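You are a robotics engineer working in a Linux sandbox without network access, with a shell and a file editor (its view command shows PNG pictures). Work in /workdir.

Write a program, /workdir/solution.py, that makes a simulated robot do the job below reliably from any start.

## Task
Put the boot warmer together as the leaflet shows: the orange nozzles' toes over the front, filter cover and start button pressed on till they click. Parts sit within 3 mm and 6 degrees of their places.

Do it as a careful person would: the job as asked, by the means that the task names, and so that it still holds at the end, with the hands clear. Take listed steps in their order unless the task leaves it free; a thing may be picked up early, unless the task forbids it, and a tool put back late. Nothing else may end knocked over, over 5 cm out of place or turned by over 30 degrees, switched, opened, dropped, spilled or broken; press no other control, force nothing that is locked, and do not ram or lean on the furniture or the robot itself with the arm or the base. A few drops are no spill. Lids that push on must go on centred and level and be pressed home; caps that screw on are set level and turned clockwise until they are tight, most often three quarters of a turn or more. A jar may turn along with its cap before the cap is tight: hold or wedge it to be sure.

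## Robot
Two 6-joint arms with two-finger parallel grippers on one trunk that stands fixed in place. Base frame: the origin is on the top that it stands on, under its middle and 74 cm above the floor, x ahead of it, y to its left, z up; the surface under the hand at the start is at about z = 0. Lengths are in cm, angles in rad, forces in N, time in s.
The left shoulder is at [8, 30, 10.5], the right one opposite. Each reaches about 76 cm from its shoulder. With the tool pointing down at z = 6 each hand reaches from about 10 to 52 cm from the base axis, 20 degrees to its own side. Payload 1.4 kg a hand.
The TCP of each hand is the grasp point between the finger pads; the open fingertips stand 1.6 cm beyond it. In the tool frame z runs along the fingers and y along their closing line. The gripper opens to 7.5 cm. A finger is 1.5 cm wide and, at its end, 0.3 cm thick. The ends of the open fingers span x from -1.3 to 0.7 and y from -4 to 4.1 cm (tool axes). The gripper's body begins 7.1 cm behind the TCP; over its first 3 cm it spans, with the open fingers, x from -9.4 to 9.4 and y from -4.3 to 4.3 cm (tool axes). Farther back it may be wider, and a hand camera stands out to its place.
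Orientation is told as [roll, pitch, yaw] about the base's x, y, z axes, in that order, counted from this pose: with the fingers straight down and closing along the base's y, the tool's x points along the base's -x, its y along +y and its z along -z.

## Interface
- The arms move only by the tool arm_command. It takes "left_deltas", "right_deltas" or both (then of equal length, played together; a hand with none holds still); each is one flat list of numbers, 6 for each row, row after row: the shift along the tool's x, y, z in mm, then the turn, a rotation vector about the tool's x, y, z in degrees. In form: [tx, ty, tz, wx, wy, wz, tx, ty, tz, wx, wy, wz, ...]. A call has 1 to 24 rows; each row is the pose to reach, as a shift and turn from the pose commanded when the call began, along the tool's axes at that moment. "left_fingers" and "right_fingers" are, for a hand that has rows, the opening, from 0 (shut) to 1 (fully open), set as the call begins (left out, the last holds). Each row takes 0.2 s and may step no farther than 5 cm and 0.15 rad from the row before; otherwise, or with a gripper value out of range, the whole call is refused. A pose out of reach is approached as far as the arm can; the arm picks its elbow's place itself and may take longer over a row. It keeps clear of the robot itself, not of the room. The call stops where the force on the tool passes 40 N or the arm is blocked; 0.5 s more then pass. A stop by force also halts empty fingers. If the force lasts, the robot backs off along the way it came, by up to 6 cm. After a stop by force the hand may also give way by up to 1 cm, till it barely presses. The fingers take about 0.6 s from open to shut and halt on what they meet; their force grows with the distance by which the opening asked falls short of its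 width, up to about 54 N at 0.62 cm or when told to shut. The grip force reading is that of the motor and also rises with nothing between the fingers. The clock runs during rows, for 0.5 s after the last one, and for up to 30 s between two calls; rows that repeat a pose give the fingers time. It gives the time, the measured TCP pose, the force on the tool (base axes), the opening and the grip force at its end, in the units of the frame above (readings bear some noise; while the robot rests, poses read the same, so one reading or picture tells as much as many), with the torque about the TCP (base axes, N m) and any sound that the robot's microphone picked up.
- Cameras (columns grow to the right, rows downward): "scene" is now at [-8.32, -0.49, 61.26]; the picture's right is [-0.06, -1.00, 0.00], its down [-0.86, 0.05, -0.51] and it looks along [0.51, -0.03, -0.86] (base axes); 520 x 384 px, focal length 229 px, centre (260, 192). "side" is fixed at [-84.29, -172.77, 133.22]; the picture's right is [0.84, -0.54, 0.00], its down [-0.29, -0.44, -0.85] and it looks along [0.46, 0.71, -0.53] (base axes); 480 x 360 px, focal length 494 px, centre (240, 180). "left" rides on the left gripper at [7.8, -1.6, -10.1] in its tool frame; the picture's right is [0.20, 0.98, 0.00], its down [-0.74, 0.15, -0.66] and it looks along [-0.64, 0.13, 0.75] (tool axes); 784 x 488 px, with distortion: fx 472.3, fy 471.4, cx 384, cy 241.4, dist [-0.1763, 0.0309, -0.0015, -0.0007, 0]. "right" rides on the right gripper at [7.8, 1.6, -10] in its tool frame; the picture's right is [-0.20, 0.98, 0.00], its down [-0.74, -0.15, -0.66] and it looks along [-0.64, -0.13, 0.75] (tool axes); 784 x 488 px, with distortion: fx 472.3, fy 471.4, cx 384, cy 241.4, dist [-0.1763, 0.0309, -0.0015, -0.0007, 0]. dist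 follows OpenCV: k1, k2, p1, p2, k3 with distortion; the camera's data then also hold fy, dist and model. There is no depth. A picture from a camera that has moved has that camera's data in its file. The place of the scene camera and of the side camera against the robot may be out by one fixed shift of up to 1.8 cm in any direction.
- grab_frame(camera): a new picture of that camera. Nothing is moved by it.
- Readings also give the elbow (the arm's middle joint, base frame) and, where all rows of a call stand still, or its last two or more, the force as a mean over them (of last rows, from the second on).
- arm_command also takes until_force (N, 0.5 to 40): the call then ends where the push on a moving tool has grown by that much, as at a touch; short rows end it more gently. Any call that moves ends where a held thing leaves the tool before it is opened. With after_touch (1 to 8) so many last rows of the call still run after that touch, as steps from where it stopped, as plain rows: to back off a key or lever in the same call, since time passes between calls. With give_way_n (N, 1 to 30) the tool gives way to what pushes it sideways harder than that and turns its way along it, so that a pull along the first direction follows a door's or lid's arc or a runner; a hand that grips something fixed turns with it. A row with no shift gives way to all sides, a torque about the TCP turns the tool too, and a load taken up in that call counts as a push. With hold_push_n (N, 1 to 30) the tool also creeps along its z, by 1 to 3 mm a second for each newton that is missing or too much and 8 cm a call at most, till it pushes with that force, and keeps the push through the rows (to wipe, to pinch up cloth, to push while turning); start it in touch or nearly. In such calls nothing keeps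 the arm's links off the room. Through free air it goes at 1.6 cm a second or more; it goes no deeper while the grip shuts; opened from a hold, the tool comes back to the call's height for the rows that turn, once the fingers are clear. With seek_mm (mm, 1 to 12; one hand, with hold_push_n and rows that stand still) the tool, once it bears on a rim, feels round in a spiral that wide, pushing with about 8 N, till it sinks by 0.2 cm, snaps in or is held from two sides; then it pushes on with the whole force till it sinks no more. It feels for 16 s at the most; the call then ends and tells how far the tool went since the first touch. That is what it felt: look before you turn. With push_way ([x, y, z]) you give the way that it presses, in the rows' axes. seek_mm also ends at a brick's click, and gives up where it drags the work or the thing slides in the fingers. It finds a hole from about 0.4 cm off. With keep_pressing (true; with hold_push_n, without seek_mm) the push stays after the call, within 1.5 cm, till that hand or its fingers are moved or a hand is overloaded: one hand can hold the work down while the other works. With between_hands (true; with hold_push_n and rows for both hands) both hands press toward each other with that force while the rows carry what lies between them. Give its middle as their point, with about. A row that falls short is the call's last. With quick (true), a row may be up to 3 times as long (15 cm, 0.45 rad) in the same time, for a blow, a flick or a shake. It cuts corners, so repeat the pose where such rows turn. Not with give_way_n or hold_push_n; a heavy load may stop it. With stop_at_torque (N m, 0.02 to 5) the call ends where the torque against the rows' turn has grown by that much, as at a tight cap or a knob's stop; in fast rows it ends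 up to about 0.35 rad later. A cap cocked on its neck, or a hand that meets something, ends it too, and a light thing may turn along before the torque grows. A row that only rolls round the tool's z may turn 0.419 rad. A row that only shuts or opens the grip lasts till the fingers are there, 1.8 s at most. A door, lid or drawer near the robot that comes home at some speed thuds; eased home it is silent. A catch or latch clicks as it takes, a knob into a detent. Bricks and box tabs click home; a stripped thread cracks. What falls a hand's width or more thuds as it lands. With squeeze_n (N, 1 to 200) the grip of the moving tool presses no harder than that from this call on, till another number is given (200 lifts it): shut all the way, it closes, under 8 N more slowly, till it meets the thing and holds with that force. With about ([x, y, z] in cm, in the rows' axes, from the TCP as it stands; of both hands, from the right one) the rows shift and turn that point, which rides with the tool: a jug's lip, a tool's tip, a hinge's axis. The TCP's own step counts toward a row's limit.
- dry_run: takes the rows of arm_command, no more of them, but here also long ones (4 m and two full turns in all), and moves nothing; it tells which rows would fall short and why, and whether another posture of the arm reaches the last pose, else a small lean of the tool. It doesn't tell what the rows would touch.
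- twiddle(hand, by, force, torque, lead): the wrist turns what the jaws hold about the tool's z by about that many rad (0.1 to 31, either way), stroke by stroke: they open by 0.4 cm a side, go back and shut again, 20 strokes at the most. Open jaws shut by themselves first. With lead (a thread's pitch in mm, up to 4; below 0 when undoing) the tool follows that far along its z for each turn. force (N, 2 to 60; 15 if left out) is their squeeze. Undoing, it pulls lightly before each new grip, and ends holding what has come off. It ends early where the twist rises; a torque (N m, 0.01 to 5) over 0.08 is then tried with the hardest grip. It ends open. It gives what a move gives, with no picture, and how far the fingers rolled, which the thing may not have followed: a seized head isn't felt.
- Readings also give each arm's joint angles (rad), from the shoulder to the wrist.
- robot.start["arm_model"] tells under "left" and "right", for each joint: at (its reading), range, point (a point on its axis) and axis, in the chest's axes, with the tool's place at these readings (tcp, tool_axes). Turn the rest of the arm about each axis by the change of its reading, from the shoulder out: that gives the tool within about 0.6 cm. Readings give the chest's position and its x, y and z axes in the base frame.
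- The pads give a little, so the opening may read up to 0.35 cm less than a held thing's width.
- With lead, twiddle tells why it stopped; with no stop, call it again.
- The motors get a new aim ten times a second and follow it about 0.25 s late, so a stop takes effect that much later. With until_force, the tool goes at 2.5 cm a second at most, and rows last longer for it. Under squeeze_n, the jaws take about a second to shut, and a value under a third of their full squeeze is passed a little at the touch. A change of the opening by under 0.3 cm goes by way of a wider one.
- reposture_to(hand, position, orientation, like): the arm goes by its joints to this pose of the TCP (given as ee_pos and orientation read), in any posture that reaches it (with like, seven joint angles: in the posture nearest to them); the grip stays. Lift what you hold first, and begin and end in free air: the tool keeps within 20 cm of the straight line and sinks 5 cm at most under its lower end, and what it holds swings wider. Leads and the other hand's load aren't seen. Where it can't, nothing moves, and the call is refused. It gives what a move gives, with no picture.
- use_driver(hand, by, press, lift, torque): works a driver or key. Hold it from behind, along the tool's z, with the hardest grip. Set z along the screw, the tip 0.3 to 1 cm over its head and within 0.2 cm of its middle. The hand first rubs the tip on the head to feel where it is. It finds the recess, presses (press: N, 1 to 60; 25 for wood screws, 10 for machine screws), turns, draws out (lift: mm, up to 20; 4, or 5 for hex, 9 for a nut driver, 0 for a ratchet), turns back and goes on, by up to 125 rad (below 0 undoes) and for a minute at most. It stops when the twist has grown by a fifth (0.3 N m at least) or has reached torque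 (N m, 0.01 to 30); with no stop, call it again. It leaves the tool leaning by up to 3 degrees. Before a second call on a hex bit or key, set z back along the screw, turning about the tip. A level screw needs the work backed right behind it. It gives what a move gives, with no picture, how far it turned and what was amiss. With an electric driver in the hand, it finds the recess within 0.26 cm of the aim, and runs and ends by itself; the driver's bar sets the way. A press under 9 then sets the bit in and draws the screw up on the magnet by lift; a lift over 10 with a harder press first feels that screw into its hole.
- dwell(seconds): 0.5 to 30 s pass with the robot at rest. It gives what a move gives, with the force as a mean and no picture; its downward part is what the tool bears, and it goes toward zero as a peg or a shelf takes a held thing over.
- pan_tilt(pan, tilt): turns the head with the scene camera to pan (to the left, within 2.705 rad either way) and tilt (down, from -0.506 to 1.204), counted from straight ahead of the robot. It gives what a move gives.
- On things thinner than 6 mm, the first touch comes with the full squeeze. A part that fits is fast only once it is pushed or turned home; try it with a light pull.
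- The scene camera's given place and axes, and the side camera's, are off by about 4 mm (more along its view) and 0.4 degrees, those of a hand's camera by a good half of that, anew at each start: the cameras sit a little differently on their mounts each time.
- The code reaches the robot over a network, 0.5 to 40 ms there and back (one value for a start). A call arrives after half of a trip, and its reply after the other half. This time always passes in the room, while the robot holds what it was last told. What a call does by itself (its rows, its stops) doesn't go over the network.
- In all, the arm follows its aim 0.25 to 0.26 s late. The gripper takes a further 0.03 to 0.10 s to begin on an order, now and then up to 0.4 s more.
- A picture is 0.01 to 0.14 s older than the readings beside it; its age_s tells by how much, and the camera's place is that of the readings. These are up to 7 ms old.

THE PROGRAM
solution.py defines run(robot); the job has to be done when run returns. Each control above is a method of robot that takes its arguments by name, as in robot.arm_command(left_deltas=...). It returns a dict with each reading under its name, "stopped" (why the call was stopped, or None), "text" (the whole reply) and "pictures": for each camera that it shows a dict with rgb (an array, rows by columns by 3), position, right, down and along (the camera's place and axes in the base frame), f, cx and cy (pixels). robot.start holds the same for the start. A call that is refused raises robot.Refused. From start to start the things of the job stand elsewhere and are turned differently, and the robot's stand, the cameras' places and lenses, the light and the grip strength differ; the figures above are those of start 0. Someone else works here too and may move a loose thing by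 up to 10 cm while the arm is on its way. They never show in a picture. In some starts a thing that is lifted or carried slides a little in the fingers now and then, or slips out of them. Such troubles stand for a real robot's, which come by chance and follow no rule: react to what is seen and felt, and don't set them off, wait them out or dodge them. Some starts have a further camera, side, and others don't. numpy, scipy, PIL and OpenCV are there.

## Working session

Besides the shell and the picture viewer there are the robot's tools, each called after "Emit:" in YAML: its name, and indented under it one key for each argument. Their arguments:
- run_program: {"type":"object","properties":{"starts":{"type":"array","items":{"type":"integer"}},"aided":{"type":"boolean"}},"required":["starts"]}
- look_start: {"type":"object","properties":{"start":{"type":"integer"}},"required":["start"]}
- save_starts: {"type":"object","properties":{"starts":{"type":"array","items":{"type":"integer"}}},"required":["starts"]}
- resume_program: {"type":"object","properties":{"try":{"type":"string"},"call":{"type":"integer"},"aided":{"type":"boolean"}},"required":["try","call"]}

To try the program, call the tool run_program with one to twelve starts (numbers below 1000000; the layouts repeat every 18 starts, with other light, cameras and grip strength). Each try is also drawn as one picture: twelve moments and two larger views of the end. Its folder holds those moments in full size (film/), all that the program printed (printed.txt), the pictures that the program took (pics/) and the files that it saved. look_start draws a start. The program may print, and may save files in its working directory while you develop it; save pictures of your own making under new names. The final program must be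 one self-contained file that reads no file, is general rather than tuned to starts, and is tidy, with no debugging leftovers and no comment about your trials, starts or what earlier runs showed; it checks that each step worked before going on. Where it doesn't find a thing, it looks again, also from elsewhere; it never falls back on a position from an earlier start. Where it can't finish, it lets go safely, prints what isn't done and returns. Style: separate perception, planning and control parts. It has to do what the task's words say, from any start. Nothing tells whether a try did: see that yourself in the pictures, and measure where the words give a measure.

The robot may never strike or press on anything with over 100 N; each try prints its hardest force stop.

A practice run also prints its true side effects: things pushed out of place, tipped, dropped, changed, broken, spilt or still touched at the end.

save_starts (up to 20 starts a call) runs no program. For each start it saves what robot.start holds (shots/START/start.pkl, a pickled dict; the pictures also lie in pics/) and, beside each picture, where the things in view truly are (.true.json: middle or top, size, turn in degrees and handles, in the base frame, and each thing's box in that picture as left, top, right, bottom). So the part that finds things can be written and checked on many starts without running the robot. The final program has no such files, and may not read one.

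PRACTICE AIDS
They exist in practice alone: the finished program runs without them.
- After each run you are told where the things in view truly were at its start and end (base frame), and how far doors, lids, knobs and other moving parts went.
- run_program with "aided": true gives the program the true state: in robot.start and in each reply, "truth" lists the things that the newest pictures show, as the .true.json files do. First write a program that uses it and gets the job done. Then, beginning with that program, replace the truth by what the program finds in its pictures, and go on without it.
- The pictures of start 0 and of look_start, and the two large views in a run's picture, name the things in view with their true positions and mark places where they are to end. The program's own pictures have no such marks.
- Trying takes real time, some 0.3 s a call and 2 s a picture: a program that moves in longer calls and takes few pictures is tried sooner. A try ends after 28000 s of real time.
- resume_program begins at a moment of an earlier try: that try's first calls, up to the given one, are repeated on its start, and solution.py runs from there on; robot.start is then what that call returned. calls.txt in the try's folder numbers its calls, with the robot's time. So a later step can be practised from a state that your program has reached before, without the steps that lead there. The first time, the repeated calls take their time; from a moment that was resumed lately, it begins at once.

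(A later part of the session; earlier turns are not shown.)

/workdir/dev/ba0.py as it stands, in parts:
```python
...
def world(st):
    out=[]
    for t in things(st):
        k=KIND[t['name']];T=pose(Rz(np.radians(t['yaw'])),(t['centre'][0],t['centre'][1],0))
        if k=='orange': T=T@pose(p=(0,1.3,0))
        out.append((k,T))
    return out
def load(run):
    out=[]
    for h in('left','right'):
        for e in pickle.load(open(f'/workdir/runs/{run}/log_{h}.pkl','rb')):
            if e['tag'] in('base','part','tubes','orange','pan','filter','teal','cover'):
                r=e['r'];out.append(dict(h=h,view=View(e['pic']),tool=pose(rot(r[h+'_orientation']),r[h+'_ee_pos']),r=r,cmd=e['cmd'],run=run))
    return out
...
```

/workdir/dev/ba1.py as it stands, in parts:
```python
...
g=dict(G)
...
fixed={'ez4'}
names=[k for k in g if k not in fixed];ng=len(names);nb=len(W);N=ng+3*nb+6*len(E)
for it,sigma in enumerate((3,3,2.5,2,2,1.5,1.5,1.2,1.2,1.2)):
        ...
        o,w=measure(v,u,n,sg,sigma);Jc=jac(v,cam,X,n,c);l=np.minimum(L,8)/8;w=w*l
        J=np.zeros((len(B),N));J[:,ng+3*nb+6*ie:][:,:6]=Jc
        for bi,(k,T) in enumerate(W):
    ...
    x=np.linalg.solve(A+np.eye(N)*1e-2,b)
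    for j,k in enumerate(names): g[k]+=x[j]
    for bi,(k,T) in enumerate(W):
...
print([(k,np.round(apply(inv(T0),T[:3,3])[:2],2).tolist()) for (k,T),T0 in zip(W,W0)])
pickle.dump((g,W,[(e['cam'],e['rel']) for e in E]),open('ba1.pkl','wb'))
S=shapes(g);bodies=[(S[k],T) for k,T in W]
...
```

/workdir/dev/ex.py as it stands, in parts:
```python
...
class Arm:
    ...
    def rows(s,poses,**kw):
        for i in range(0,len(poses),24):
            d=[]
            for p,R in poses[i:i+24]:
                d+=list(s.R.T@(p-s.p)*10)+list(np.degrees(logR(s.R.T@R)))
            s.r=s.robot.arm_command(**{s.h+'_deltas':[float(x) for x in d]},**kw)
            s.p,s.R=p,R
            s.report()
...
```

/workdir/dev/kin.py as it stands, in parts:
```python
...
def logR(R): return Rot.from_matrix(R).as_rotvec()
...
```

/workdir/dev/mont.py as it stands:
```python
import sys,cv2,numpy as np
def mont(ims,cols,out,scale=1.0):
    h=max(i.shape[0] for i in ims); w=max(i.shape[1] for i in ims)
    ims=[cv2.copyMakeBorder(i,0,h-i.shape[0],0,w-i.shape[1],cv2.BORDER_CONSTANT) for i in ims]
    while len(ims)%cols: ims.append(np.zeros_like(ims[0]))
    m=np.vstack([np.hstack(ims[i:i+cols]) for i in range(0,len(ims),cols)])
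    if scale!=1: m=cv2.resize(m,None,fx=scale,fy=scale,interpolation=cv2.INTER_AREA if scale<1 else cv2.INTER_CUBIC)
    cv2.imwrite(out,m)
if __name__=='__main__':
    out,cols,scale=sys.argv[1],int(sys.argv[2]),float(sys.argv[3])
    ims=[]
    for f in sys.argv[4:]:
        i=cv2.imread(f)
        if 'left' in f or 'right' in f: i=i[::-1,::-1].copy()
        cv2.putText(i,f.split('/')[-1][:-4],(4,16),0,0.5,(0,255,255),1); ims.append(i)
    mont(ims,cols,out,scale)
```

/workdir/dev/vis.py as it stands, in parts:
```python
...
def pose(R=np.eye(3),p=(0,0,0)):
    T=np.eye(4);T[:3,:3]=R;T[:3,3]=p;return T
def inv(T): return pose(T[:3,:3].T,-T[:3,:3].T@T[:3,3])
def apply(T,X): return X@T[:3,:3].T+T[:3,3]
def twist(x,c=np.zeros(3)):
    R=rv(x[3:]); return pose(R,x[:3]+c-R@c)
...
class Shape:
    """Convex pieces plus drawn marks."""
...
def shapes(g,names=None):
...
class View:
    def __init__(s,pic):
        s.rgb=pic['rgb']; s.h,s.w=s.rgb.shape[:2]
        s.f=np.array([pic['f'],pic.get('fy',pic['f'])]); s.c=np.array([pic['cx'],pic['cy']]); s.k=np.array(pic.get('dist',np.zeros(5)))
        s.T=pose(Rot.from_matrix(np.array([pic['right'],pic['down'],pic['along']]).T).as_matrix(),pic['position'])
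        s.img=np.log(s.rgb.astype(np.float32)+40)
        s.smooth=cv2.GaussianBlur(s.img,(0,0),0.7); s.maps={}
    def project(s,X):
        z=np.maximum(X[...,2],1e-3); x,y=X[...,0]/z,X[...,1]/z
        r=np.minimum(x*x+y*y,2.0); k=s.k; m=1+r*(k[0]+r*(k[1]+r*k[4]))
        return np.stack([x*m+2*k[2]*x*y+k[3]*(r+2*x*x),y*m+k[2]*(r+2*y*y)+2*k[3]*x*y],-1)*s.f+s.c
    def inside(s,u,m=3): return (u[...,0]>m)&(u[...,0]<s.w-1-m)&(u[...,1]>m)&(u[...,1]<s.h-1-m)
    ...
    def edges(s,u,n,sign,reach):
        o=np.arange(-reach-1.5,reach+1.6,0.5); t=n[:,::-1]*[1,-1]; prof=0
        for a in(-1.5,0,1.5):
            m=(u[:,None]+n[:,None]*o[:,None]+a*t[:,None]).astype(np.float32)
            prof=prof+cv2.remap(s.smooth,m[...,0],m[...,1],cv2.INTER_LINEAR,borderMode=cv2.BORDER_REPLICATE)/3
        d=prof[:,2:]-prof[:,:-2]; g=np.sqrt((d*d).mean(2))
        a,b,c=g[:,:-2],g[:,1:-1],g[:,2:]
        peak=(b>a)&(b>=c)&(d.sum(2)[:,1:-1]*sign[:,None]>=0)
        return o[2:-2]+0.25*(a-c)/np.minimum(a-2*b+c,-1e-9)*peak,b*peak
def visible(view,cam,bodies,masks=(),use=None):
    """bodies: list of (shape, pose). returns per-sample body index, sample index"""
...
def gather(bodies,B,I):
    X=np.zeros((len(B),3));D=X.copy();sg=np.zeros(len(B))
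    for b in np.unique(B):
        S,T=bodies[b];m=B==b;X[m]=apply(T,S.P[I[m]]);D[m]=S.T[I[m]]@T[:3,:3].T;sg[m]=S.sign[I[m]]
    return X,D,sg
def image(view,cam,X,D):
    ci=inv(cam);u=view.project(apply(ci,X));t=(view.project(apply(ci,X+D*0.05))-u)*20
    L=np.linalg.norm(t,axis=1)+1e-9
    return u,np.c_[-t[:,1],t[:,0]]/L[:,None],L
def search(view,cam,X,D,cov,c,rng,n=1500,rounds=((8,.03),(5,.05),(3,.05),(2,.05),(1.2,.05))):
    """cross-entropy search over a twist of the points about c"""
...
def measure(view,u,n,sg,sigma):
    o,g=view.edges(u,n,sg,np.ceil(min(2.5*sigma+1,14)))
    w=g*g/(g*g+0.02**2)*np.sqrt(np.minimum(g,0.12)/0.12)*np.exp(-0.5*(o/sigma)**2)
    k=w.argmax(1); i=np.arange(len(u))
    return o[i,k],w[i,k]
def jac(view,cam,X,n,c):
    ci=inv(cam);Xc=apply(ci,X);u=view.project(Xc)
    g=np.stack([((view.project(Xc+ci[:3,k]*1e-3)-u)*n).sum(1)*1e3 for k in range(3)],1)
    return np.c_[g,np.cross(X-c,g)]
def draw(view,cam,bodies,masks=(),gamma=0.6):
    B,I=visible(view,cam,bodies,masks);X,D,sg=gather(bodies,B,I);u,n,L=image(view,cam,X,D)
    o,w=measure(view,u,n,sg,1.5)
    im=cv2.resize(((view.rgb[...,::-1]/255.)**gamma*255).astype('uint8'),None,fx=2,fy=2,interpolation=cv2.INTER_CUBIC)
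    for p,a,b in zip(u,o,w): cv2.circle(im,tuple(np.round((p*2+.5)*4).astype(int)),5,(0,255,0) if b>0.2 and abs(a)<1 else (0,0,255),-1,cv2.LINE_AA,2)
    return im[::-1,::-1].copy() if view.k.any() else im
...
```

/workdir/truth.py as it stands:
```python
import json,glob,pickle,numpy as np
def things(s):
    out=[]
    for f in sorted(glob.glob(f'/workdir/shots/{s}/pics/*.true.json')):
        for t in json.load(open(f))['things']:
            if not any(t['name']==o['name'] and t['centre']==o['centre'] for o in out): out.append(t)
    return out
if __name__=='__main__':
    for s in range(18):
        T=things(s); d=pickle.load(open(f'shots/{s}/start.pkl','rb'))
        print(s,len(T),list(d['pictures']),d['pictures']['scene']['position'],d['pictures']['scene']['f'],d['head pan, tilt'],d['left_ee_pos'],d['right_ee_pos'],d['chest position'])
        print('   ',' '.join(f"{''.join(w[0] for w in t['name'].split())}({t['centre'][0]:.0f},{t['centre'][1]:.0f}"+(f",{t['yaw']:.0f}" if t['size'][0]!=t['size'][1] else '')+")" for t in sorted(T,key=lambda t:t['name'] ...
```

```bash
cd /workdir
cd dev; python3 - <<'E'
s=open('vis.py').read()
s=s.replace("s.smooth=cv2.GaussianBlur(s.img,(0,0),0.7)","s.smooth=cv2.GaussianBlur((s.rgb.astype(np.float32)/255)**GAM,(0,0),0.7)")
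s=s.replace("d=prof[:,2:]-prof[:,:-2]; g=np.sqrt((d*d).mean(2))","d=prof[:,2:]-prof[:,:-2]; g=np.sqrt((d*d).mean(2)); lg=np.log(prof**(1/GAM)*255+40); dl=lg[:,2:]-lg[:,:-2]; gl=np.sqrt((dl*dl).mean(2))[:,1:-1]")
s=s.replace("*peak,b*peak","*peak,gl*peak*np.sign(d.sum(2)[:,1:-1])")
s=s.replace("    w=g*g/(g*g","    global SG\n    sg=np.sign(g);g=abs(g)\n    w=g*g/(g*g").replace("    return o[i,k],w[i,k]","    SG[:]=[sg[i,k]*np.minimum(g[i,k],.2)/.2]\n    return o[i,k],w[i,k]")
s=s.replace("UP=np","import os\nGAM=float(os.environ.get('GAM',1));SG=[0]\nUP=np")
open('vis.py','w').write(s)
s=open('ba1.py').read()
s=s.replace("N=ng+3*nb+6*len(E)","N=ng+3*nb+6*len(E)+1;beta=0")
s=s.replace("J=np.zeros((len(B),N));","J=np.zeros((len(B),N));J[:,-1]=SG[0];o=o-beta*SG[0];tot.append([(w*o*o).sum(),w.sum()]);")
s=s.replace("    for j,k in enumerate(names): g[k]+=x[j]","    beta+=x[-1]\n    for j,k in enumerate(names): g[k]+=x[j]")
s=s.replace("pickle.dump((g,W","print('beta',beta,'rms',np.sqrt(np.sum(tot,0)[0]/np.sum(tot,0)[1]))\npickle.dump((g,W").replace("open('ba1.pkl','wb')","open(f'ba2_{GAM}.pkl','wb')")
s=s.replace("own={}","E.pop(37);own={}").replace("mont([","0 and mont([")
open('ba2.py','w').write(s)
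E
for g in 1 1.6 2.2; do GAM=$g python3 ba2.py | sed 's/np.float64//g' > o$g.txt; tail -1 o$g.txt; done; sed -n 2p o1.6.txt
```

```text
beta -0.08883025596013562 rms 0.3952431784911322
beta 0.055611282187306106 rms 0.3879893945726525
beta 0.1853118629070088 rms 0.3880787855529774
H=5.01 Hb=-0.25 br=0.66 bx=14.98 by=8.99 sp=7.21 sy=4.21 sr=1.62 sh=7.23 st=0.81 srt=1.28 sri=1.28 kx0=-11.48 kx1=-2.51 ky0=-6.99 ky1=-2.62 kz=6.77 w1x=-9.10 w1y=-4.80 w1r=1.68 w2x=-4.70 w2y=-4.80 w2r=1.28 px=9.52 py=-5.00 pr=0.39 pz=5.91 tr=1.98 tneck=1.81 nr=1.63 nt=0.45 nrt=1.29 nri=1.29 gh=10.31 bh=7.34 er0=1.97 ez1=3.23 er2=1.39 ez2=6.00 er3=0.98 ez3=6.67 er4=0.71 ez4=6.80 es0=3.71 es1=4.40 es2=5.10 on=2.91 ow=1.76 oy0=1.97 oz0=2.87 oy1=1.93 oz1=5.55 oy2=1.39 oz2=6.13 oy3=-1.23 oz3=6.32 oy4=-4.46 oz4=5.48 oy5=-4.52 oz5=4.25 oy6=-1.98 oz6=2.85 fr=1.56 fh=3.09 cr=1.19 ch=3.07 ur=1.37 uh=1.63 ub=0.08 vx=4.95 vy=2.64 vz=3.73 vs=0.90 vw=0.16 vl=1.75 ax=13.99 ay=2.80 az=1.49 at=0.26 af=0.33 ar=1.73 ap=7.21 bb=0.59
```

```bash
cd /workdir/dev; cat > fba.py <<'E'
import os;os.environ['GAM']='1.4'
from ba0 import *
from scipy.spatial import cKDTree
g=dict(tx=.7,tz=1.4,ty=.2,bx=-.7,bz=1.6,by=.15,iy=0.,kx=.65,ky=.7,kz=-1.1,Bx=.65,By=2.4,Bz=-5.3,Ax=.7,Ay=2.4,Az=-6.3,cx=-2.2,rx=-5.5,cy=0.,ry=0.)
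g0=dict(g)
def fin(g,s):
    g=type('g',(),g)
    mid=[(g.kx,g.ky,g.kz),(g.kx,g.iy,g.kz),(g.cx,g.cy,g.kz),(g.cx,g.ky*.7,g.kz)]
    tip=[(g.tx,g.iy,g.tz),(g.tx,g.ty,g.tz),(g.bx,g.iy,g.bz),(g.bx,g.by,g.bz)]+mid
    root=mid+[(g.Bx,g.By,g.Bz),(g.Ax,g.Ay,g.Az),(g.Ax,.3,g.Az),(g.rx,g.ry,-6.5),(g.rx,1.,-6.5),(-1.5,g.Ay-.2,-6.5)]
    return Shape([(np.array(X)*[1,s,1],False) for X in(tip,root)],gap=0.15)
E=[]
def add(p,r,h):
    tool=pose(rot(r[h+'_orientation']),r[h+'_ee_pos']);v=View(p);E.append(dict(view=v,cam=inv(tool)@v.T,cam0=inv(tool)@v.T,o=r[h+'_opening'],h=h))
for st in range(18):
    d=pickle.load(open(f'/workdir/shots/{st}/start.pkl','rb'))
    for h in('left','right'): add(d['pictures'][h],d,h)
for h in('left','right'):
    M=np.array([e['cam'] for e in E if e['h']==h]);print(h,np.round(M.mean(0)[:3],4).tolist(),M.std(0)[:3].max())
    for e in pickle.load(open(f'/workdir/runs/006_start7/log_{h}.pkl','rb'))[:2]: add(e['pic'],e['r'],h)
names=list(g);ng=len(g);rng=np.random.default_rng(0);cov=np.diag([.25]*3+[.004]*3)**2
def get(e,S):
    bodies=[(S[s],pose(p=(0,s*e['o']/2,0))) for s in(1,-1)];B,I=visible(e['view'],e['cam'],bodies);X,D,sg=gather(bodies,B,I)
    m=(X[:,2]>-5.8)&(abs(X[:,2]-g['kz'])>0.08);return B[m],I[m],X[m],D[m],sg[m],bodies
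S={s:fin(g,s) for s in(1,-1)}
for e in E:
    B,I,X,D,sg,_=get(e,S);c=e['cam'][:3,3];e['cam']=inv(twist(search(e['view'],e['cam'],X,D,cov,c,rng),c))@e['cam'];e['view'].maps={}
N=ng+6*len(E)
for sigma in(6,5,4,4,3,3,2,2,1.5,1.5):
    S={s:fin(g,s) for s in(1,-1)};dP={}
    for j,k in enumerate(names):
        for s in(1,-1):
            S2=fin({**g,k:g[k]+1e-3},s);d,i=cKDTree(S2.P).query(S[s].P);dP[j,s]=(S2.P[i]-S[s].P)/1e-3*(d<0.005)[:,None]
    A=np.zeros((N,N));b=np.zeros(N);sup=[]
    for ie,e in enumerate(E):
        v,cam=e['view'],e['cam'];c=cam[:3,3];B,I,X,D,sg,_=get(e,S);u,n,L=image(v,cam,X,D);o,w=measure(v,u,n,sg,sigma);Jc=jac(v,cam,X,n,c)
        J=np.zeros((len(B),N));k=ng+6*ie+np.arange(6);J[:,k]=Jc;sup.append(((w>.15)&(abs(o)<1)).mean())
        for bi,s in enumerate((1,-1)):
            m=B==bi
            for j in range(ng): J[m,j]=(dP[j,s][I[m]]*Jc[m,:3]).sum(1)
        A+=J.T@(J*w[:,None]);b+=J.T@(w*o);d=np.r_[c-e['cam0'][:3,3],logR(cam[:3,:3]@e['cam0'][:3,:3].T)];Wi=np.linalg.inv(cov)*3;A[np.ix_(k,k)]+=Wi;b[k]+=Wi@d
    for j,k in enumerate(names): s=.01 if k in('iy',) else .2;A[j,j]+=1/s**2;b[j]+=(g0[k]-g[k])/s**2
    x=np.linalg.solve(A,b)
    for j,k in enumerate(names): g[k]+=x[j]
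    for ie,e in enumerate(E): e['cam']=inv(twist(x[ng+6*ie:][:6],e['cam'][:3,3]))@e['cam']
print(' '.join(f'{k}={v:.2f}' for k,v in g.items()));print(np.round(sup,1))
d=np.array([e['cam'][:3,3]-e['cam0'][:3,3] for e in E]);print(d[:36].mean(0),d[:36].std(0),np.round(d[[14,15,36,37,38,39]],2).tolist())
mont([draw(E[i]['view'],E[i]['cam'],get(E[i],S)[-1])[:760] for i in(6,39)],2,'/workdir/v/a.png',0.5)
E
python3 fba.py
```

```text
left [[0.203, -0.7384, -0.6431, 7.8448], [0.9792, 0.1529, 0.1335, -1.6072], [-0.0003, -0.6568, 0.7541, -10.0975]] 0.08326997752472716
right [[-0.2029, -0.7383, -0.6432, 7.8097], [0.9792, -0.1532, -0.1331, 1.6354], [-0.0003, -0.6568, 0.754, -10.0781]] 0.05885578003239261
tx=0.62 tz=1.52 ty=0.28 bx=-0.61 bz=1.48 by=0.15 iy=-0.01 kx=0.65 ky=0.74 kz=-1.18 Bx=0.60 By=2.35 Bz=-4.90 Ax=-0.03 Ay=3.01 Az=-5.65 cx=-2.95 rx=-7.69 cy=0.07 ry=0.41
[0.9 0.9 0.9 0.9 0.9 0.9 0.9 0.9 0.9 0.8 0.9 0.9 0.9 0.9 0.9 0.9 0.9 0.9
 0.9 0.9 0.9 0.9 0.9 0.9 0.9 0.9 0.9 0.9 0.9 0.9 0.9 0.9 0.9 0.9 0.9 0.9
 0.9 0.9 0.9 0.9]
[ 0.03904019 -0.05485252 -0.03954939] [0.22820463 0.15841161 0.19236289] [[0.2, -0.2, -0.01], [-0.16, -0.36, 0.23], [0.3, -0.2, 0.02], [0.28, -0.21, 0.1], [-0.17, -0.32, 0.17], [-0.17, -0.34, 0.22]]
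```

View /workdir/v/a.png

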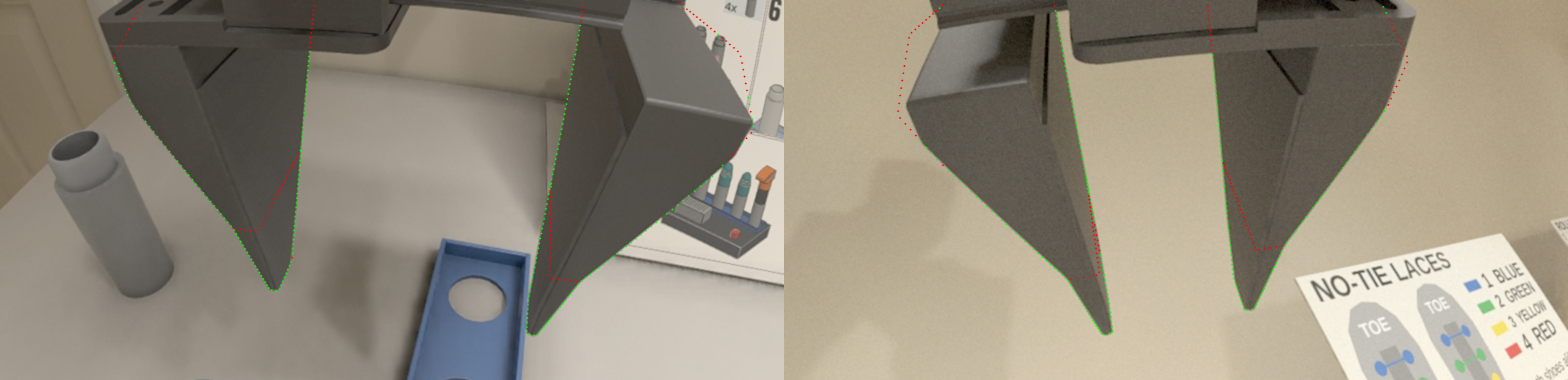

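```bash
mkdir -p /workdir/src; cd /workdir/src; cat > 10_geometry.py <<'E'
"""Assembles the boot warmer in the order of its leaflet.

The file has five parts: geometry and kinematics, models of the parts, perception
(edge matching feeding one Kalman filter over the parts' poses and the arms' errors),
planning (grasps, free paths) and control (guarded moves, the job itself).
Lengths are in cm and angles in rad; a pose is a 4 x 4 matrix in the base frame.
"""
import itertools
from dataclasses import dataclass, field

import cv2
import numpy as np
from scipy.ndimage import maximum_filter
from scipy.spatial import ConvexHull
from scipy.spatial.transform import Rotation
import sys; sys.path.insert(0, '/workdir/dev'); import dbg  #dbg

# ======================================================================================
# Geometry and kinematics
# ======================================================================================

UP = np.array([0.0, 0.0, 1.0])
FINGERS_DOWN = np.diag([-1.0, 1.0, -1.0])
DEG = np.pi / 180


def pose(rotation=np.eye(3), position=(0.0, 0.0, 0.0)):
    """Pose, or stack of poses, from rotation and position."""
    rotation, position = np.asarray(rotation), np.asarray(position)
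    out = np.zeros(np.broadcast_shapes(rotation.shape[:-2], position.shape[:-1]) + (4, 4))
    out[..., :3, :3], out[..., :3, 3], out[..., 3, 3] = rotation, position, 1.0
    return out


def shift(x=0.0, y=0.0, z=0.0):
    return pose(position=(x, y, z))


def turn(axis, angle):
    """Pose, or stack of poses, turned about the x, y or z axis."""
    i, j = {"x": (1, 2), "y": (2, 0), "z": (0, 1)}[axis]
    out = np.tile(np.eye(4), np.shape(angle) + (1, 1))
    out[..., i, i] = out[..., j, j] = np.cos(angle)
    out[..., j, i], out[..., i, j] = np.sin(angle), -np.sin(angle)
    return out


def inverse(frame):
    back = np.swapaxes(frame[..., :3, :3], -1, -2)
    return pose(back, -(back @ frame[..., :3, 3:])[..., 0])


def carry(frame, points):
    """Points given in a frame (or in each of a stack of frames), in the frame's parent."""
    moved = points @ np.swapaxes(frame[..., :3, :3], -1, -2)
    return moved + (frame[:3, 3] if frame.ndim == 2 else frame[..., None, :3, 3])


def from_twist(twist):
    """Pose from a shift and a rotation vector."""
    return pose(Rotation.from_rotvec(twist[..., 3:]).as_matrix(), twist[..., :3])


def to_twist(frame):
    return np.concatenate([frame[..., :3, 3], Rotation.from_matrix(frame[..., :3, :3]).as_rotvec()], -1)


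def adjoint(frame):
    """Matrix that takes a small twist in a frame to the same twist in its parent."""
    rotation = frame[:3, :3]
    return np.block([[rotation, np.cross(frame[:3, 3], rotation.T).T], [np.zeros((3, 3)), rotation]])


def between(start, end, fractions):
    """Poses on the straight line from start to end."""
    return start @ from_twist(np.outer(fractions, to_twist(inverse(start) @ end)))


def norm(vectors):
    return np.linalg.norm(vectors, axis=-1)


def unit(vectors):
    return vectors / np.maximum(norm(vectors), 1e-9)[..., None]


def lean_of(frame):
    """Angle between a frame's z axis and its parent's."""
    return np.arccos(np.clip(frame[..., 2, 2], -1, 1))


def yaw_of(frame):
    return np.arctan2(frame[1, 0] - frame[0, 1], frame[0, 0] + frame[1, 1])


def hand_pose(azimuth, tilt):
    """Tool at the origin whose fingers lean from straight down toward the azimuth."""
    return turn("z", azimuth) @ turn("y", -np.asarray(tilt)) @ pose(FINGERS_DOWN)


class Kinematics:
    """One arm as its motors read it: pan, shoulder, elbow, wrist pitch, wrist yaw, roll."""

    SHOULDER_OUT, UPPER_ARM, FOREARM, WRIST, HAND, TCP_OFFSET = 2.0, 26.40, 25.22, 7.39, 16.63, 4.40
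    ELBOW_ZERO = -0.2402
    JOINTS = [0, 1, 3, 4, 5, 6]

    def __init__(self, model, chest):
        self.origin = np.array([*model["point"][0][:2], model["point"][1][2]]) + chest
        self.sense = np.sign(model["axis"][0][2])
        self.low, self.high = np.array(model["range"])[self.JOINTS].T

    def links(self, q):
        """Frames of the upper arm, forearm, wrist link and tool; z runs along each link."""
        pan = pose(position=self.origin) @ turn("z", self.sense * q[..., 0])
        upper = pan @ shift(x=self.SHOULDER_OUT) @ turn("y", q[..., 1])
        fore = upper @ shift(z=self.UPPER_ARM) @ turn("y", q[..., 2] + self.ELBOW_ZERO)
        wrist = fore @ shift(z=self.FOREARM) @ turn("y", q[..., 3] - self.ELBOW_ZERO)
        tool = (wrist @ shift(z=self.WRIST) @ turn("x", self.sense * (q[..., 4] - np.pi / 2))
                @ turn("z", self.sense * q[..., 5]) @ shift(self.TCP_OFFSET, 0, self.HAND))
        return upper, fore, wrist, tool

    def tool(self, q):
        return self.links(q)[3]

    def joints(self, tool):
        """Joint angles for tool poses, elbow up; NaN where the arm is too short."""
        axes = tool[..., :3, :3]
        wrist = tool[..., :3, 3] - axes @ [self.TCP_OFFSET, 0, self.HAND] - self.origin
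        pan = np.arctan2(wrist[..., 1], wrist[..., 0])
        local = turn("z", -pan)[..., :3, :3] @ axes
        side = -np.arcsin(np.clip(local[..., 1, 2], -1, 1))
        pitch = np.arctan2(local[..., 0, 2], local[..., 2, 2]) % (2 * np.pi)
        roll = np.arctan2(local[..., 1, 0], local[..., 1, 1])
        out = norm(wrist[..., :2]) - self.SHOULDER_OUT - self.WRIST * np.sin(pitch)
        rise = wrist[..., 2] - self.WRIST * np.cos(pitch)
        a, b = self.UPPER_ARM, self.FOREARM
        cos_bend = (out ** 2 + rise ** 2 - a * a - b * b) / (2 * a * b)
        bend = np.arccos(np.where(np.abs(cos_bend) < 1, cos_bend, np.nan))
        shoulder = np.arctan2(out, rise) - np.arctan2(b * np.sin(bend), a + b * np.cos(bend))
        elbow = bend - self.ELBOW_ZERO
        return np.stack([self.sense * pan, shoulder, elbow, pitch - shoulder - elbow,
                         np.pi / 2 + self.sense * side, self.sense * roll], -1)

    def slack(self, q):
        """How far joint angles are from any limit and from a stretched elbow."""
        margin = np.minimum(q - self.low, self.high - q).min(-1)
        return np.nan_to_num(np.minimum(margin, q[..., 2] + self.ELBOW_ZERO - 0.25), nan=-1.0)

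    def gravity_torque(self, q):
        """Approximate torque of the arm's weight on each joint, in N m."""
        upper = q[..., 1]
        fore = upper + q[..., 2] + self.ELBOW_ZERO
        pitch = upper + q[..., 2] + q[..., 3]
        side = q[..., 4] - np.pi / 2
        wrist = (0.82 + 0.43 * np.cos(side)) * np.sin(pitch)
        elbow = wrist + 4.6 * np.sin(fore)
        return np.stack([0 * side, elbow + 7.6 * np.sin(upper), elbow, wrist,
                         0.43 * np.sin(side) * np.cos(pitch), 0 * side], -1)
E
cat > 20_models.py <<'E'


# ======================================================================================
# Models of the parts and of the robot
# ======================================================================================

def ring(radius, z, x=0.0, y=0.0, corners=40):
    angle = np.arange(corners) * 2 * np.pi / corners
    return np.c_[x + radius * np.cos(angle), y + radius * np.sin(angle), np.full(corners, z)]


def lathe(profile, x=0.0, y=0.0, corners=40):
    return np.vstack([ring(radius, z, x, y, corners) for radius, z in profile])


def box(xs, ys, zs):
    return np.array(list(itertools.product(xs, ys, zs)), float)


def rounded(points, radius):
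    """Corners of the hull of balls about the points."""
    around, rise = np.meshgrid((np.arange(12) + 0.5) * np.pi / 6, (np.arange(6) - 2.5) * np.pi / 6)
    ball = np.stack([np.cos(around) * np.cos(rise), np.sin(around) * np.cos(rise), np.sin(rise)], -1)
    return (points[:, None] + radius * ball.reshape(-1, 3) / np.cos(np.pi / 12) ** 2).reshape(-1, 3)


def rectangle(xs, ys, z):
    """Loop that runs counter-clockwise seen from above."""
    return np.array([(xs[0], ys[0], z), (xs[1], ys[0], z), (xs[1], ys[1], z), (xs[0], ys[1], z)])


def spread(starts, ends, gap):
    """Evenly spaced samples on line segments: segment index, point and step."""
    counts = np.maximum(1, np.round(norm(ends - starts) / gap)).astype(int)
    index = np.repeat(np.arange(len(starts)), counts)
    rank = np.arange(len(index)) - np.repeat(np.cumsum(counts) - counts, counts) + 0.5
    steps = ((ends - starts) / counts[:, None])[index]
    return index, starts[index] + steps * rank[:, None], steps


def thin_out(points, cell):
    return points[np.unique(np.round(points / cell), axis=0, return_index=True)[1]]


@dataclass
class Piece:
    """Convex piece of a shape; the corners of a sharp one show as edges in pictures."""
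    corners: np.ndarray
    sharp: bool = False
    is_round: bool = False


@dataclass
class Mark:
    """Closed line on a piece: the rim of a hole or a printed figure.

    shade is 1 if the side to the left of the line is darker, -1 if lighter, 0 if unknown.
    """
    loop: np.ndarray
    normal: np.ndarray
    piece: int = 0
    shade: int = 1


class Shape:
    """Convex pieces with marks on them, sampled along every edge that can show in a picture."""

    def __init__(self, pieces, marks=(), gap=0.3):
        self.pieces, self.planes, rows = pieces, [], []
        for number, piece in enumerate(pieces):
            hull = ConvexHull(piece.corners)
            normals = hull.equations[:, :3]
            self.planes.append(np.unique(hull.equations.round(4), axis=0))
            face, corner = np.nonzero(hull.neighbors > np.arange(len(normals))[:, None])
            other = hull.neighbors[face, corner]
            flatness = (normals[face] * normals[other]).sum(1)
            ends = [piece.corners[hull.simplices[face, (corner + k) % 3]] for k in (1, 2)]
            edge, points, steps = spread(*ends, gap)
            row = (points, steps, normals[face][edge], normals[other][edge], (flatness[edge] < 0.5) & piece.sharp,
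                   np.full(len(edge), number), np.zeros(len(edge)))
            rows.append([column[flatness[edge] < 0.99999] for column in row])
        for mark in marks:
            edge, points, steps = spread(mark.loop, np.roll(mark.loop, -1, 0), gap)
            normals = np.broadcast_to(mark.normal, mark.loop.shape)[edge]
            rows.append((points, steps, normals, normals, np.ones(len(edge), bool),
                         np.full(len(edge), mark.piece), np.full(len(edge), mark.shade)))
        (self.points, self.steps, self.normal_a, self.normal_b, self.drawn, self.piece_of,
         self.shade) = (np.concatenate(column) for column in zip(*rows))
        bounds = np.array([(piece.corners.min(0), piece.corners.max(0)) for piece in pieces])
        self.centres, self.halves = bounds.mean(1), (bounds[:, 1] - bounds[:, 0]) / 2
        self.low, self.high = bounds[:, 0].min(0), bounds[:, 1].max(0)
        self.middle, self.radius = (self.low + self.high) / 2, norm(self.high - self.low) / 2
        self.skin = thin_out(self.points, 0.9)

    def outline(self, eye):
        """Indices of the samples that form the silhouette or a drawn edge facing the eye."""
        rays = unit(eye - self.points)
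        a, b = (rays * self.normal_a).sum(1), (rays * self.normal_b).sum(1)
        return np.nonzero(((a > 0) != (b > 0)) | (self.drawn & (np.maximum(a, b) > 0.12)))[0]

    def hides(self, eye, points, grow=-0.03, own_piece=None):
        """Which points the shape, grown by a margin, hides from the eye."""
        rays = points - eye
        hidden = np.zeros(len(points), bool)
        for number, (planes, centre, half) in enumerate(zip(self.planes, self.centres, self.halves)):
            along = np.clip(rays @ (centre - eye) / (rays * rays).sum(1), 0, 1)
            near = (norm(eye + rays * along[:, None] - centre) < norm(half) + abs(grow)) & ~hidden
            if own_piece is not None:
                near &= own_piece != number
            if near.any():
                slope = rays[near] @ planes[:, :3].T
                cut = (grow - planes[:, :3] @ eye - planes[:, 3]) / np.where(np.abs(slope) < 1e-9, 1e-9, slope)
                enters = np.where(slope < 0, cut, 0).max(1, initial=0)
                hidden[near] = enters < np.where(slope >= 0, cut, 1).min(1, initial=1)
        return hidden

    def distance(self, points):
        """Signed distance of points from the boxes and cylinders that enclose the pieces."""
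        nearest = np.full(points.shape[:-1], np.inf)
        for piece, centre, half in zip(self.pieces, self.centres, self.halves):
            offset = np.abs(points - centre)
            beyond = offset - half
            if piece.is_round:
                beyond = np.stack([norm(offset[..., :2]) - half[0], beyond[..., 2]], -1)
            nearest = np.minimum(nearest, norm(np.maximum(beyond, 0)) + np.minimum(beyond.max(-1), 0))
        return nearest


def turned_piece(profile, x=0.0, y=0.0, sharp=False):
    return Piece(lathe(profile, x, y), sharp, is_round=True)


DECK, PAN_FLOOR, BLOCK_TOP, SPIGOT_TOP, PEG_TOP, NECK = 5.0, 0.3, 6.8, 7.2, 5.9, 1.8
GREY_LENGTH, BLACK_LENGTH = 10.3, 7.3
SPIGOTS = [(x, 4.2) for x in (-10.8, -3.6, 3.6, 10.8)]
FILTER_WELL, CEDAR_WELL, BLOCK, PEG = (-9.1, -4.8), (-4.7, -4.8), (-7.0, -4.8), (9.5, -5.0)


def base_shape():
    """The warmer's base; its front, with the wells and the button's peg, faces -y."""
    housing = rounded(box((-14.35, 14.35), (-8.35, 8.35), (0.35, DECK - 0.65)), 0.63)
    pieces = [Piece(housing), Piece(box((-11.5, -2.5), (-7.0, -2.6), (DECK, BLOCK_TOP)), sharp=True),
              turned_piece([(0.4, DECK), (0.4, PEG_TOP)], *PEG, sharp=True)]
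    marks = [Mark(ring(1.68, BLOCK_TOP, *FILTER_WELL), UP, 1), Mark(ring(1.28, BLOCK_TOP, *CEDAR_WELL), UP, 1)]
    for x, y in SPIGOTS:
        marks.append(Mark(ring(1.28, SPIGOT_TOP, x, y), UP, len(pieces)))
        pieces.append(turned_piece([(1.62, DECK), (1.62, SPIGOT_TOP - 0.6), (1.33, SPIGOT_TOP)], x, y))
    return Shape(pieces, marks)


def pan_shape():
    length, width, wall, height = 14.0, 2.8, 0.25, 1.5
    boxes = [box((-length, length), (-width, width), (0, PAN_FLOOR))]
    for side in (1, -1):
        boxes.append(box((-length, length), (side * width, side * (width - wall)), (0, height)))
        boxes.append(box((side * length, side * (length - wall)), (-width, width), (0, height)))
    holes = [Mark(ring(1.73, PAN_FLOOR, x), UP, shade=0) for x, _ in SPIGOTS]
    return Shape([Piece(corners) for corners in boxes], holes)


def tube_shape(length):
    neck = [(1.63, length - NECK), (1.63, length - 0.45), (1.31, length)]
    return Shape([turned_piece([(1.985, 0), (1.985, length - NECK)]), turned_piece(neck)],
                 [Mark(ring(1.29, length), UP, 1)])


def teal_shape():
    profile = np.array([(1.98, 0), (1.98, 3.2), (1.39, 6.0), (0.98, 6.67), (0.7, 6.8)])
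    stripes = []
    for z, shade in itertools.product((3.7, 4.4, 5.1), (1, -1)):
        z -= 0.09 * shade
        loop = ring(np.interp(z, profile[:, 1], profile[:, 0]), z)
        stripes.append(Mark(loop, unit(loop * [1, 1, 0]) + 0.2 * UP, shade=shade))
    return Shape([turned_piece(profile)], stripes)


def orange_shape():
    """The boot nozzle; its toe points along -y."""
    side = [(1.97, 2.87), (1.93, 5.55), (1.39, 6.13), (-1.23, 6.32), (-4.46, 5.48), (-4.52, 4.25), (-1.98, 2.87)]
    head = np.array([(x, y, z) for y, z in side for x in (-1.76, 1.76)])
    return Shape([turned_piece([(1.985, 0), (1.985, 2.9)]), Piece(head)])


def cover_shape():
    slots = [Mark(rectangle((x - 0.15, x + 0.15), (-1.75, 1.75), 3.73), UP) for x in 0.9 * np.arange(-4, 5)]
    return Shape([Piece(box((-4.95, 4.95), (-2.64, 2.64), (0, 3.72)), sharp=True)], slots)


def finger_shape(side):
    """Finger with its pad in the plane y = 0 of the tool, lying toward side * y."""
    knee = [(0.65, 0.74, -1.18), (0.65, 0, -1.18), (-2.95, 0.07, -1.18), (-2.95, 0.5, -1.18)]
    tip = [(0.62, 0, 1.52), (0.62, 0.28, 1.52), (-0.61, 0, 1.48), (-0.61, 0.15, 1.48)]
    root = [(0.6, 2.35, -4.9), (0.65, 2.4, -6.3), (0.65, 0.3, -6.3), (-7.7, 0.4, -6.5), (-7.7, 1.0, -6.5),
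            (-1.5, 2.4, -6.5)]
    rack = box((-7.0, 0.8), (-3.9 if side < 0 else 0.0, 2.3), (-8.0, -6.4 if side < 0 else -7.0))
    return Shape([Piece(np.array(corners) * [1, side, 1]) for corners in (tip + knee, knee + root, rack)], gap=0.2)


@dataclass
class Kind:
    """A kind of thing.

    symmetry: turns about z that leave it the same (0 for any turn).
    colour: its red/green and blue/green log ratios and its brightness, against the table.
    grips: (azimuth of the hand, width between the pads, x, y, heights of the TCP), all in its frame.
    """
    name: str
    shape: Shape
    count: int
    symmetry: int
    colour: tuple
    grips: list = field(default_factory=list)

    def turns(self, step=15 * DEG):
        """The poses, relative to its own, in which it looks the same."""
        count = self.symmetry or round(2 * np.pi / step)
        return turn("z", np.arange(count) * 2 * np.pi / count)
E
cd ..
cd dev; cat > col.py <<'E'
import os;os.environ['GAM']='1.4'
from ba0 import *
S=shapes(G);rng=np.random.default_rng(0);C={};cams={}
for st in range(18):
    d=pickle.load(open(f'/workdir/shots/{st}/start.pkl','rb'));v=View(d['pictures']['scene']);W=world(st);bodies=[(S[k],T) for k,T in W];cam=v.T.copy();c=cam[:3,3].copy();cov=np.diag([1.]*3+[.008]*3)**2
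    B,I=visible(v,cam,bodies);X,D,sg=gather(bodies,B,I);cam=inv(twist(search(v,cam,X,D,cov,c,rng,rounds=((3,.05),(2,.05),(1.2,.05))),c))@cam
    for sigma in(2,1.5,1):
        u,n,L=image(v,cam,X,D);o,w=measure(v,u,n,sg,sigma);J=jac(v,cam,X,n,c);w=w*np.minimum(L,8)/8
        cam=inv(twist(np.linalg.solve(J.T@(J*w[:,None])+np.linalg.inv(cov),J.T@(w*o)),c))@cam
    cams[st]=cam
    gx,gy=np.meshgrid(np.arange(8,50.),np.arange(-40,40.));u=v.project(apply(inv(cam),np.c_[gx.ravel(),gy.ravel(),0*gx.ravel()])).astype(int);u=u[v.inside(u)]
    px=v.rgb[u[:,1],u[:,0]].astype(float);l=px.sum(1);tb=np.median(px[(l>np.percentile(l,50))&(l<=np.percentile(l,90))],0)
    print(st,np.round(cam[:3,3]-c,1),tb,end=' | ')
    lg=np.log(v.rgb+8.)-np.log(tb+8)
    for bi,(k,T) in enumerate(W):
        m=B==bi
        if m.sum()<10 or np.mean((w[m]>0.01)&(abs(o[m])<1))<0.6: continue
        uu=image(v,cam,X[m],D[m])[0];M=np.zeros((v.h,v.w),'uint8');cv2.fillConvexPoly(M,cv2.convexHull(np.round(uu).astype('int32')),1);M=cv2.erode(M,np.ones((3,3)))
        p=lg[M>0];C.setdefault(k,[]).append(np.median(np.c_[p[:,0]-p[:,1],p[:,2]-p[:,1],p.mean(1)],0))
print()
for k,c in C.items(): print(k,len(c),*[np.round(np.percentile(c,q,0),2) for q in(3,50,97)])
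pickle.dump(cams,open('scenecams.pkl','wb'))
E
python3 col.py
```

```text
0 [-0.7 -0.1 -0.4] [146. 145. 134.] | 1 [ 0.3  0.3 -0.3] [187. 182. 175.] | 2 [ 0.2 -0.4 -0.1] [168. 157. 136.] | 3 [ 0.2 -0.9  0. ] [198. 190. 179.] | 4 [-0.2  0.2 -0.8] [188. 182. 175.] | 5 [-0.8 -1.   0.1] [144. 142. 139.] | 6 [ 0.3  0.8 -0.7] [254. 251. 232.] | 7 [-0.9 -0.5 -0.4] [167. 157. 140.] | 8 [ 0.6  0.1 -0.4] [220. 211. 189.] | 9 [ 0.2 -0.8 -0.1] [172. 168. 160.] | 10 [-0.7  0.6 -0.2] [178. 167. 153.] | 11 [-0.4 -0.6 -0.1] [199. 186. 165.] | 12 [ 0.3  0.1 -0.5] [223. 206. 192.] | 13 [-0.7 -0.7 -0.2] [163. 159. 148.] | 14 [ 0.6 -1.  -0.5] [177. 171. 158.] | 15 [ 0.4 -0.5 -0. ] [176. 166. 154.] | 16 [-0.7 -0.  -0.1] [142. 129. 117.] | 17 [-0.1 -0.4 -0.4] [216. 200. 181.] | 
base 18 [-0.05  0.05 -0.86] [-0.04  0.06 -0.71] [-0.01  0.08 -0.52]
pan 18 [-0.31  0.23 -0.94] [-0.27  0.41 -0.55] [-0.12  0.43 -0.33]
grey 61 [-0.04 -0.01 -1.19] [-0.03  0.02 -0.62] [ 0.01  0.04 -0.41]
black 31 [-0.02 -0.04 -1.87] [ 0.   -0.01 -1.44] [ 0.06  0.01 -0.98]
orange 31 [ 0.37 -0.63 -0.77] [ 0.5  -0.51 -0.47] [ 0.57 -0.33 -0.24]
teal 32 [-0.68  0.03 -1.16] [-0.61  0.05 -0.91] [-0.53  0.07 -0.72]
filter 18 [-0.06 -0.04 -0.09] [-0.01 -0.    0.22] [0.01 0.05 0.37]
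cedar 15 [ 0.21 -0.33 -1.44] [ 0.32 -0.28 -0.72] [ 0.37 -0.2  -0.17]
button 17 [ 0.84 -0.11 -1.1 ] [ 0.97 -0.07 -0.9 ] [ 1.03 -0.02 -0.56]
cover 13 [-0.04  0.01 -0.5 ] [-0.03  0.04 -0.3 ] [0.01 0.05 0.16]
```

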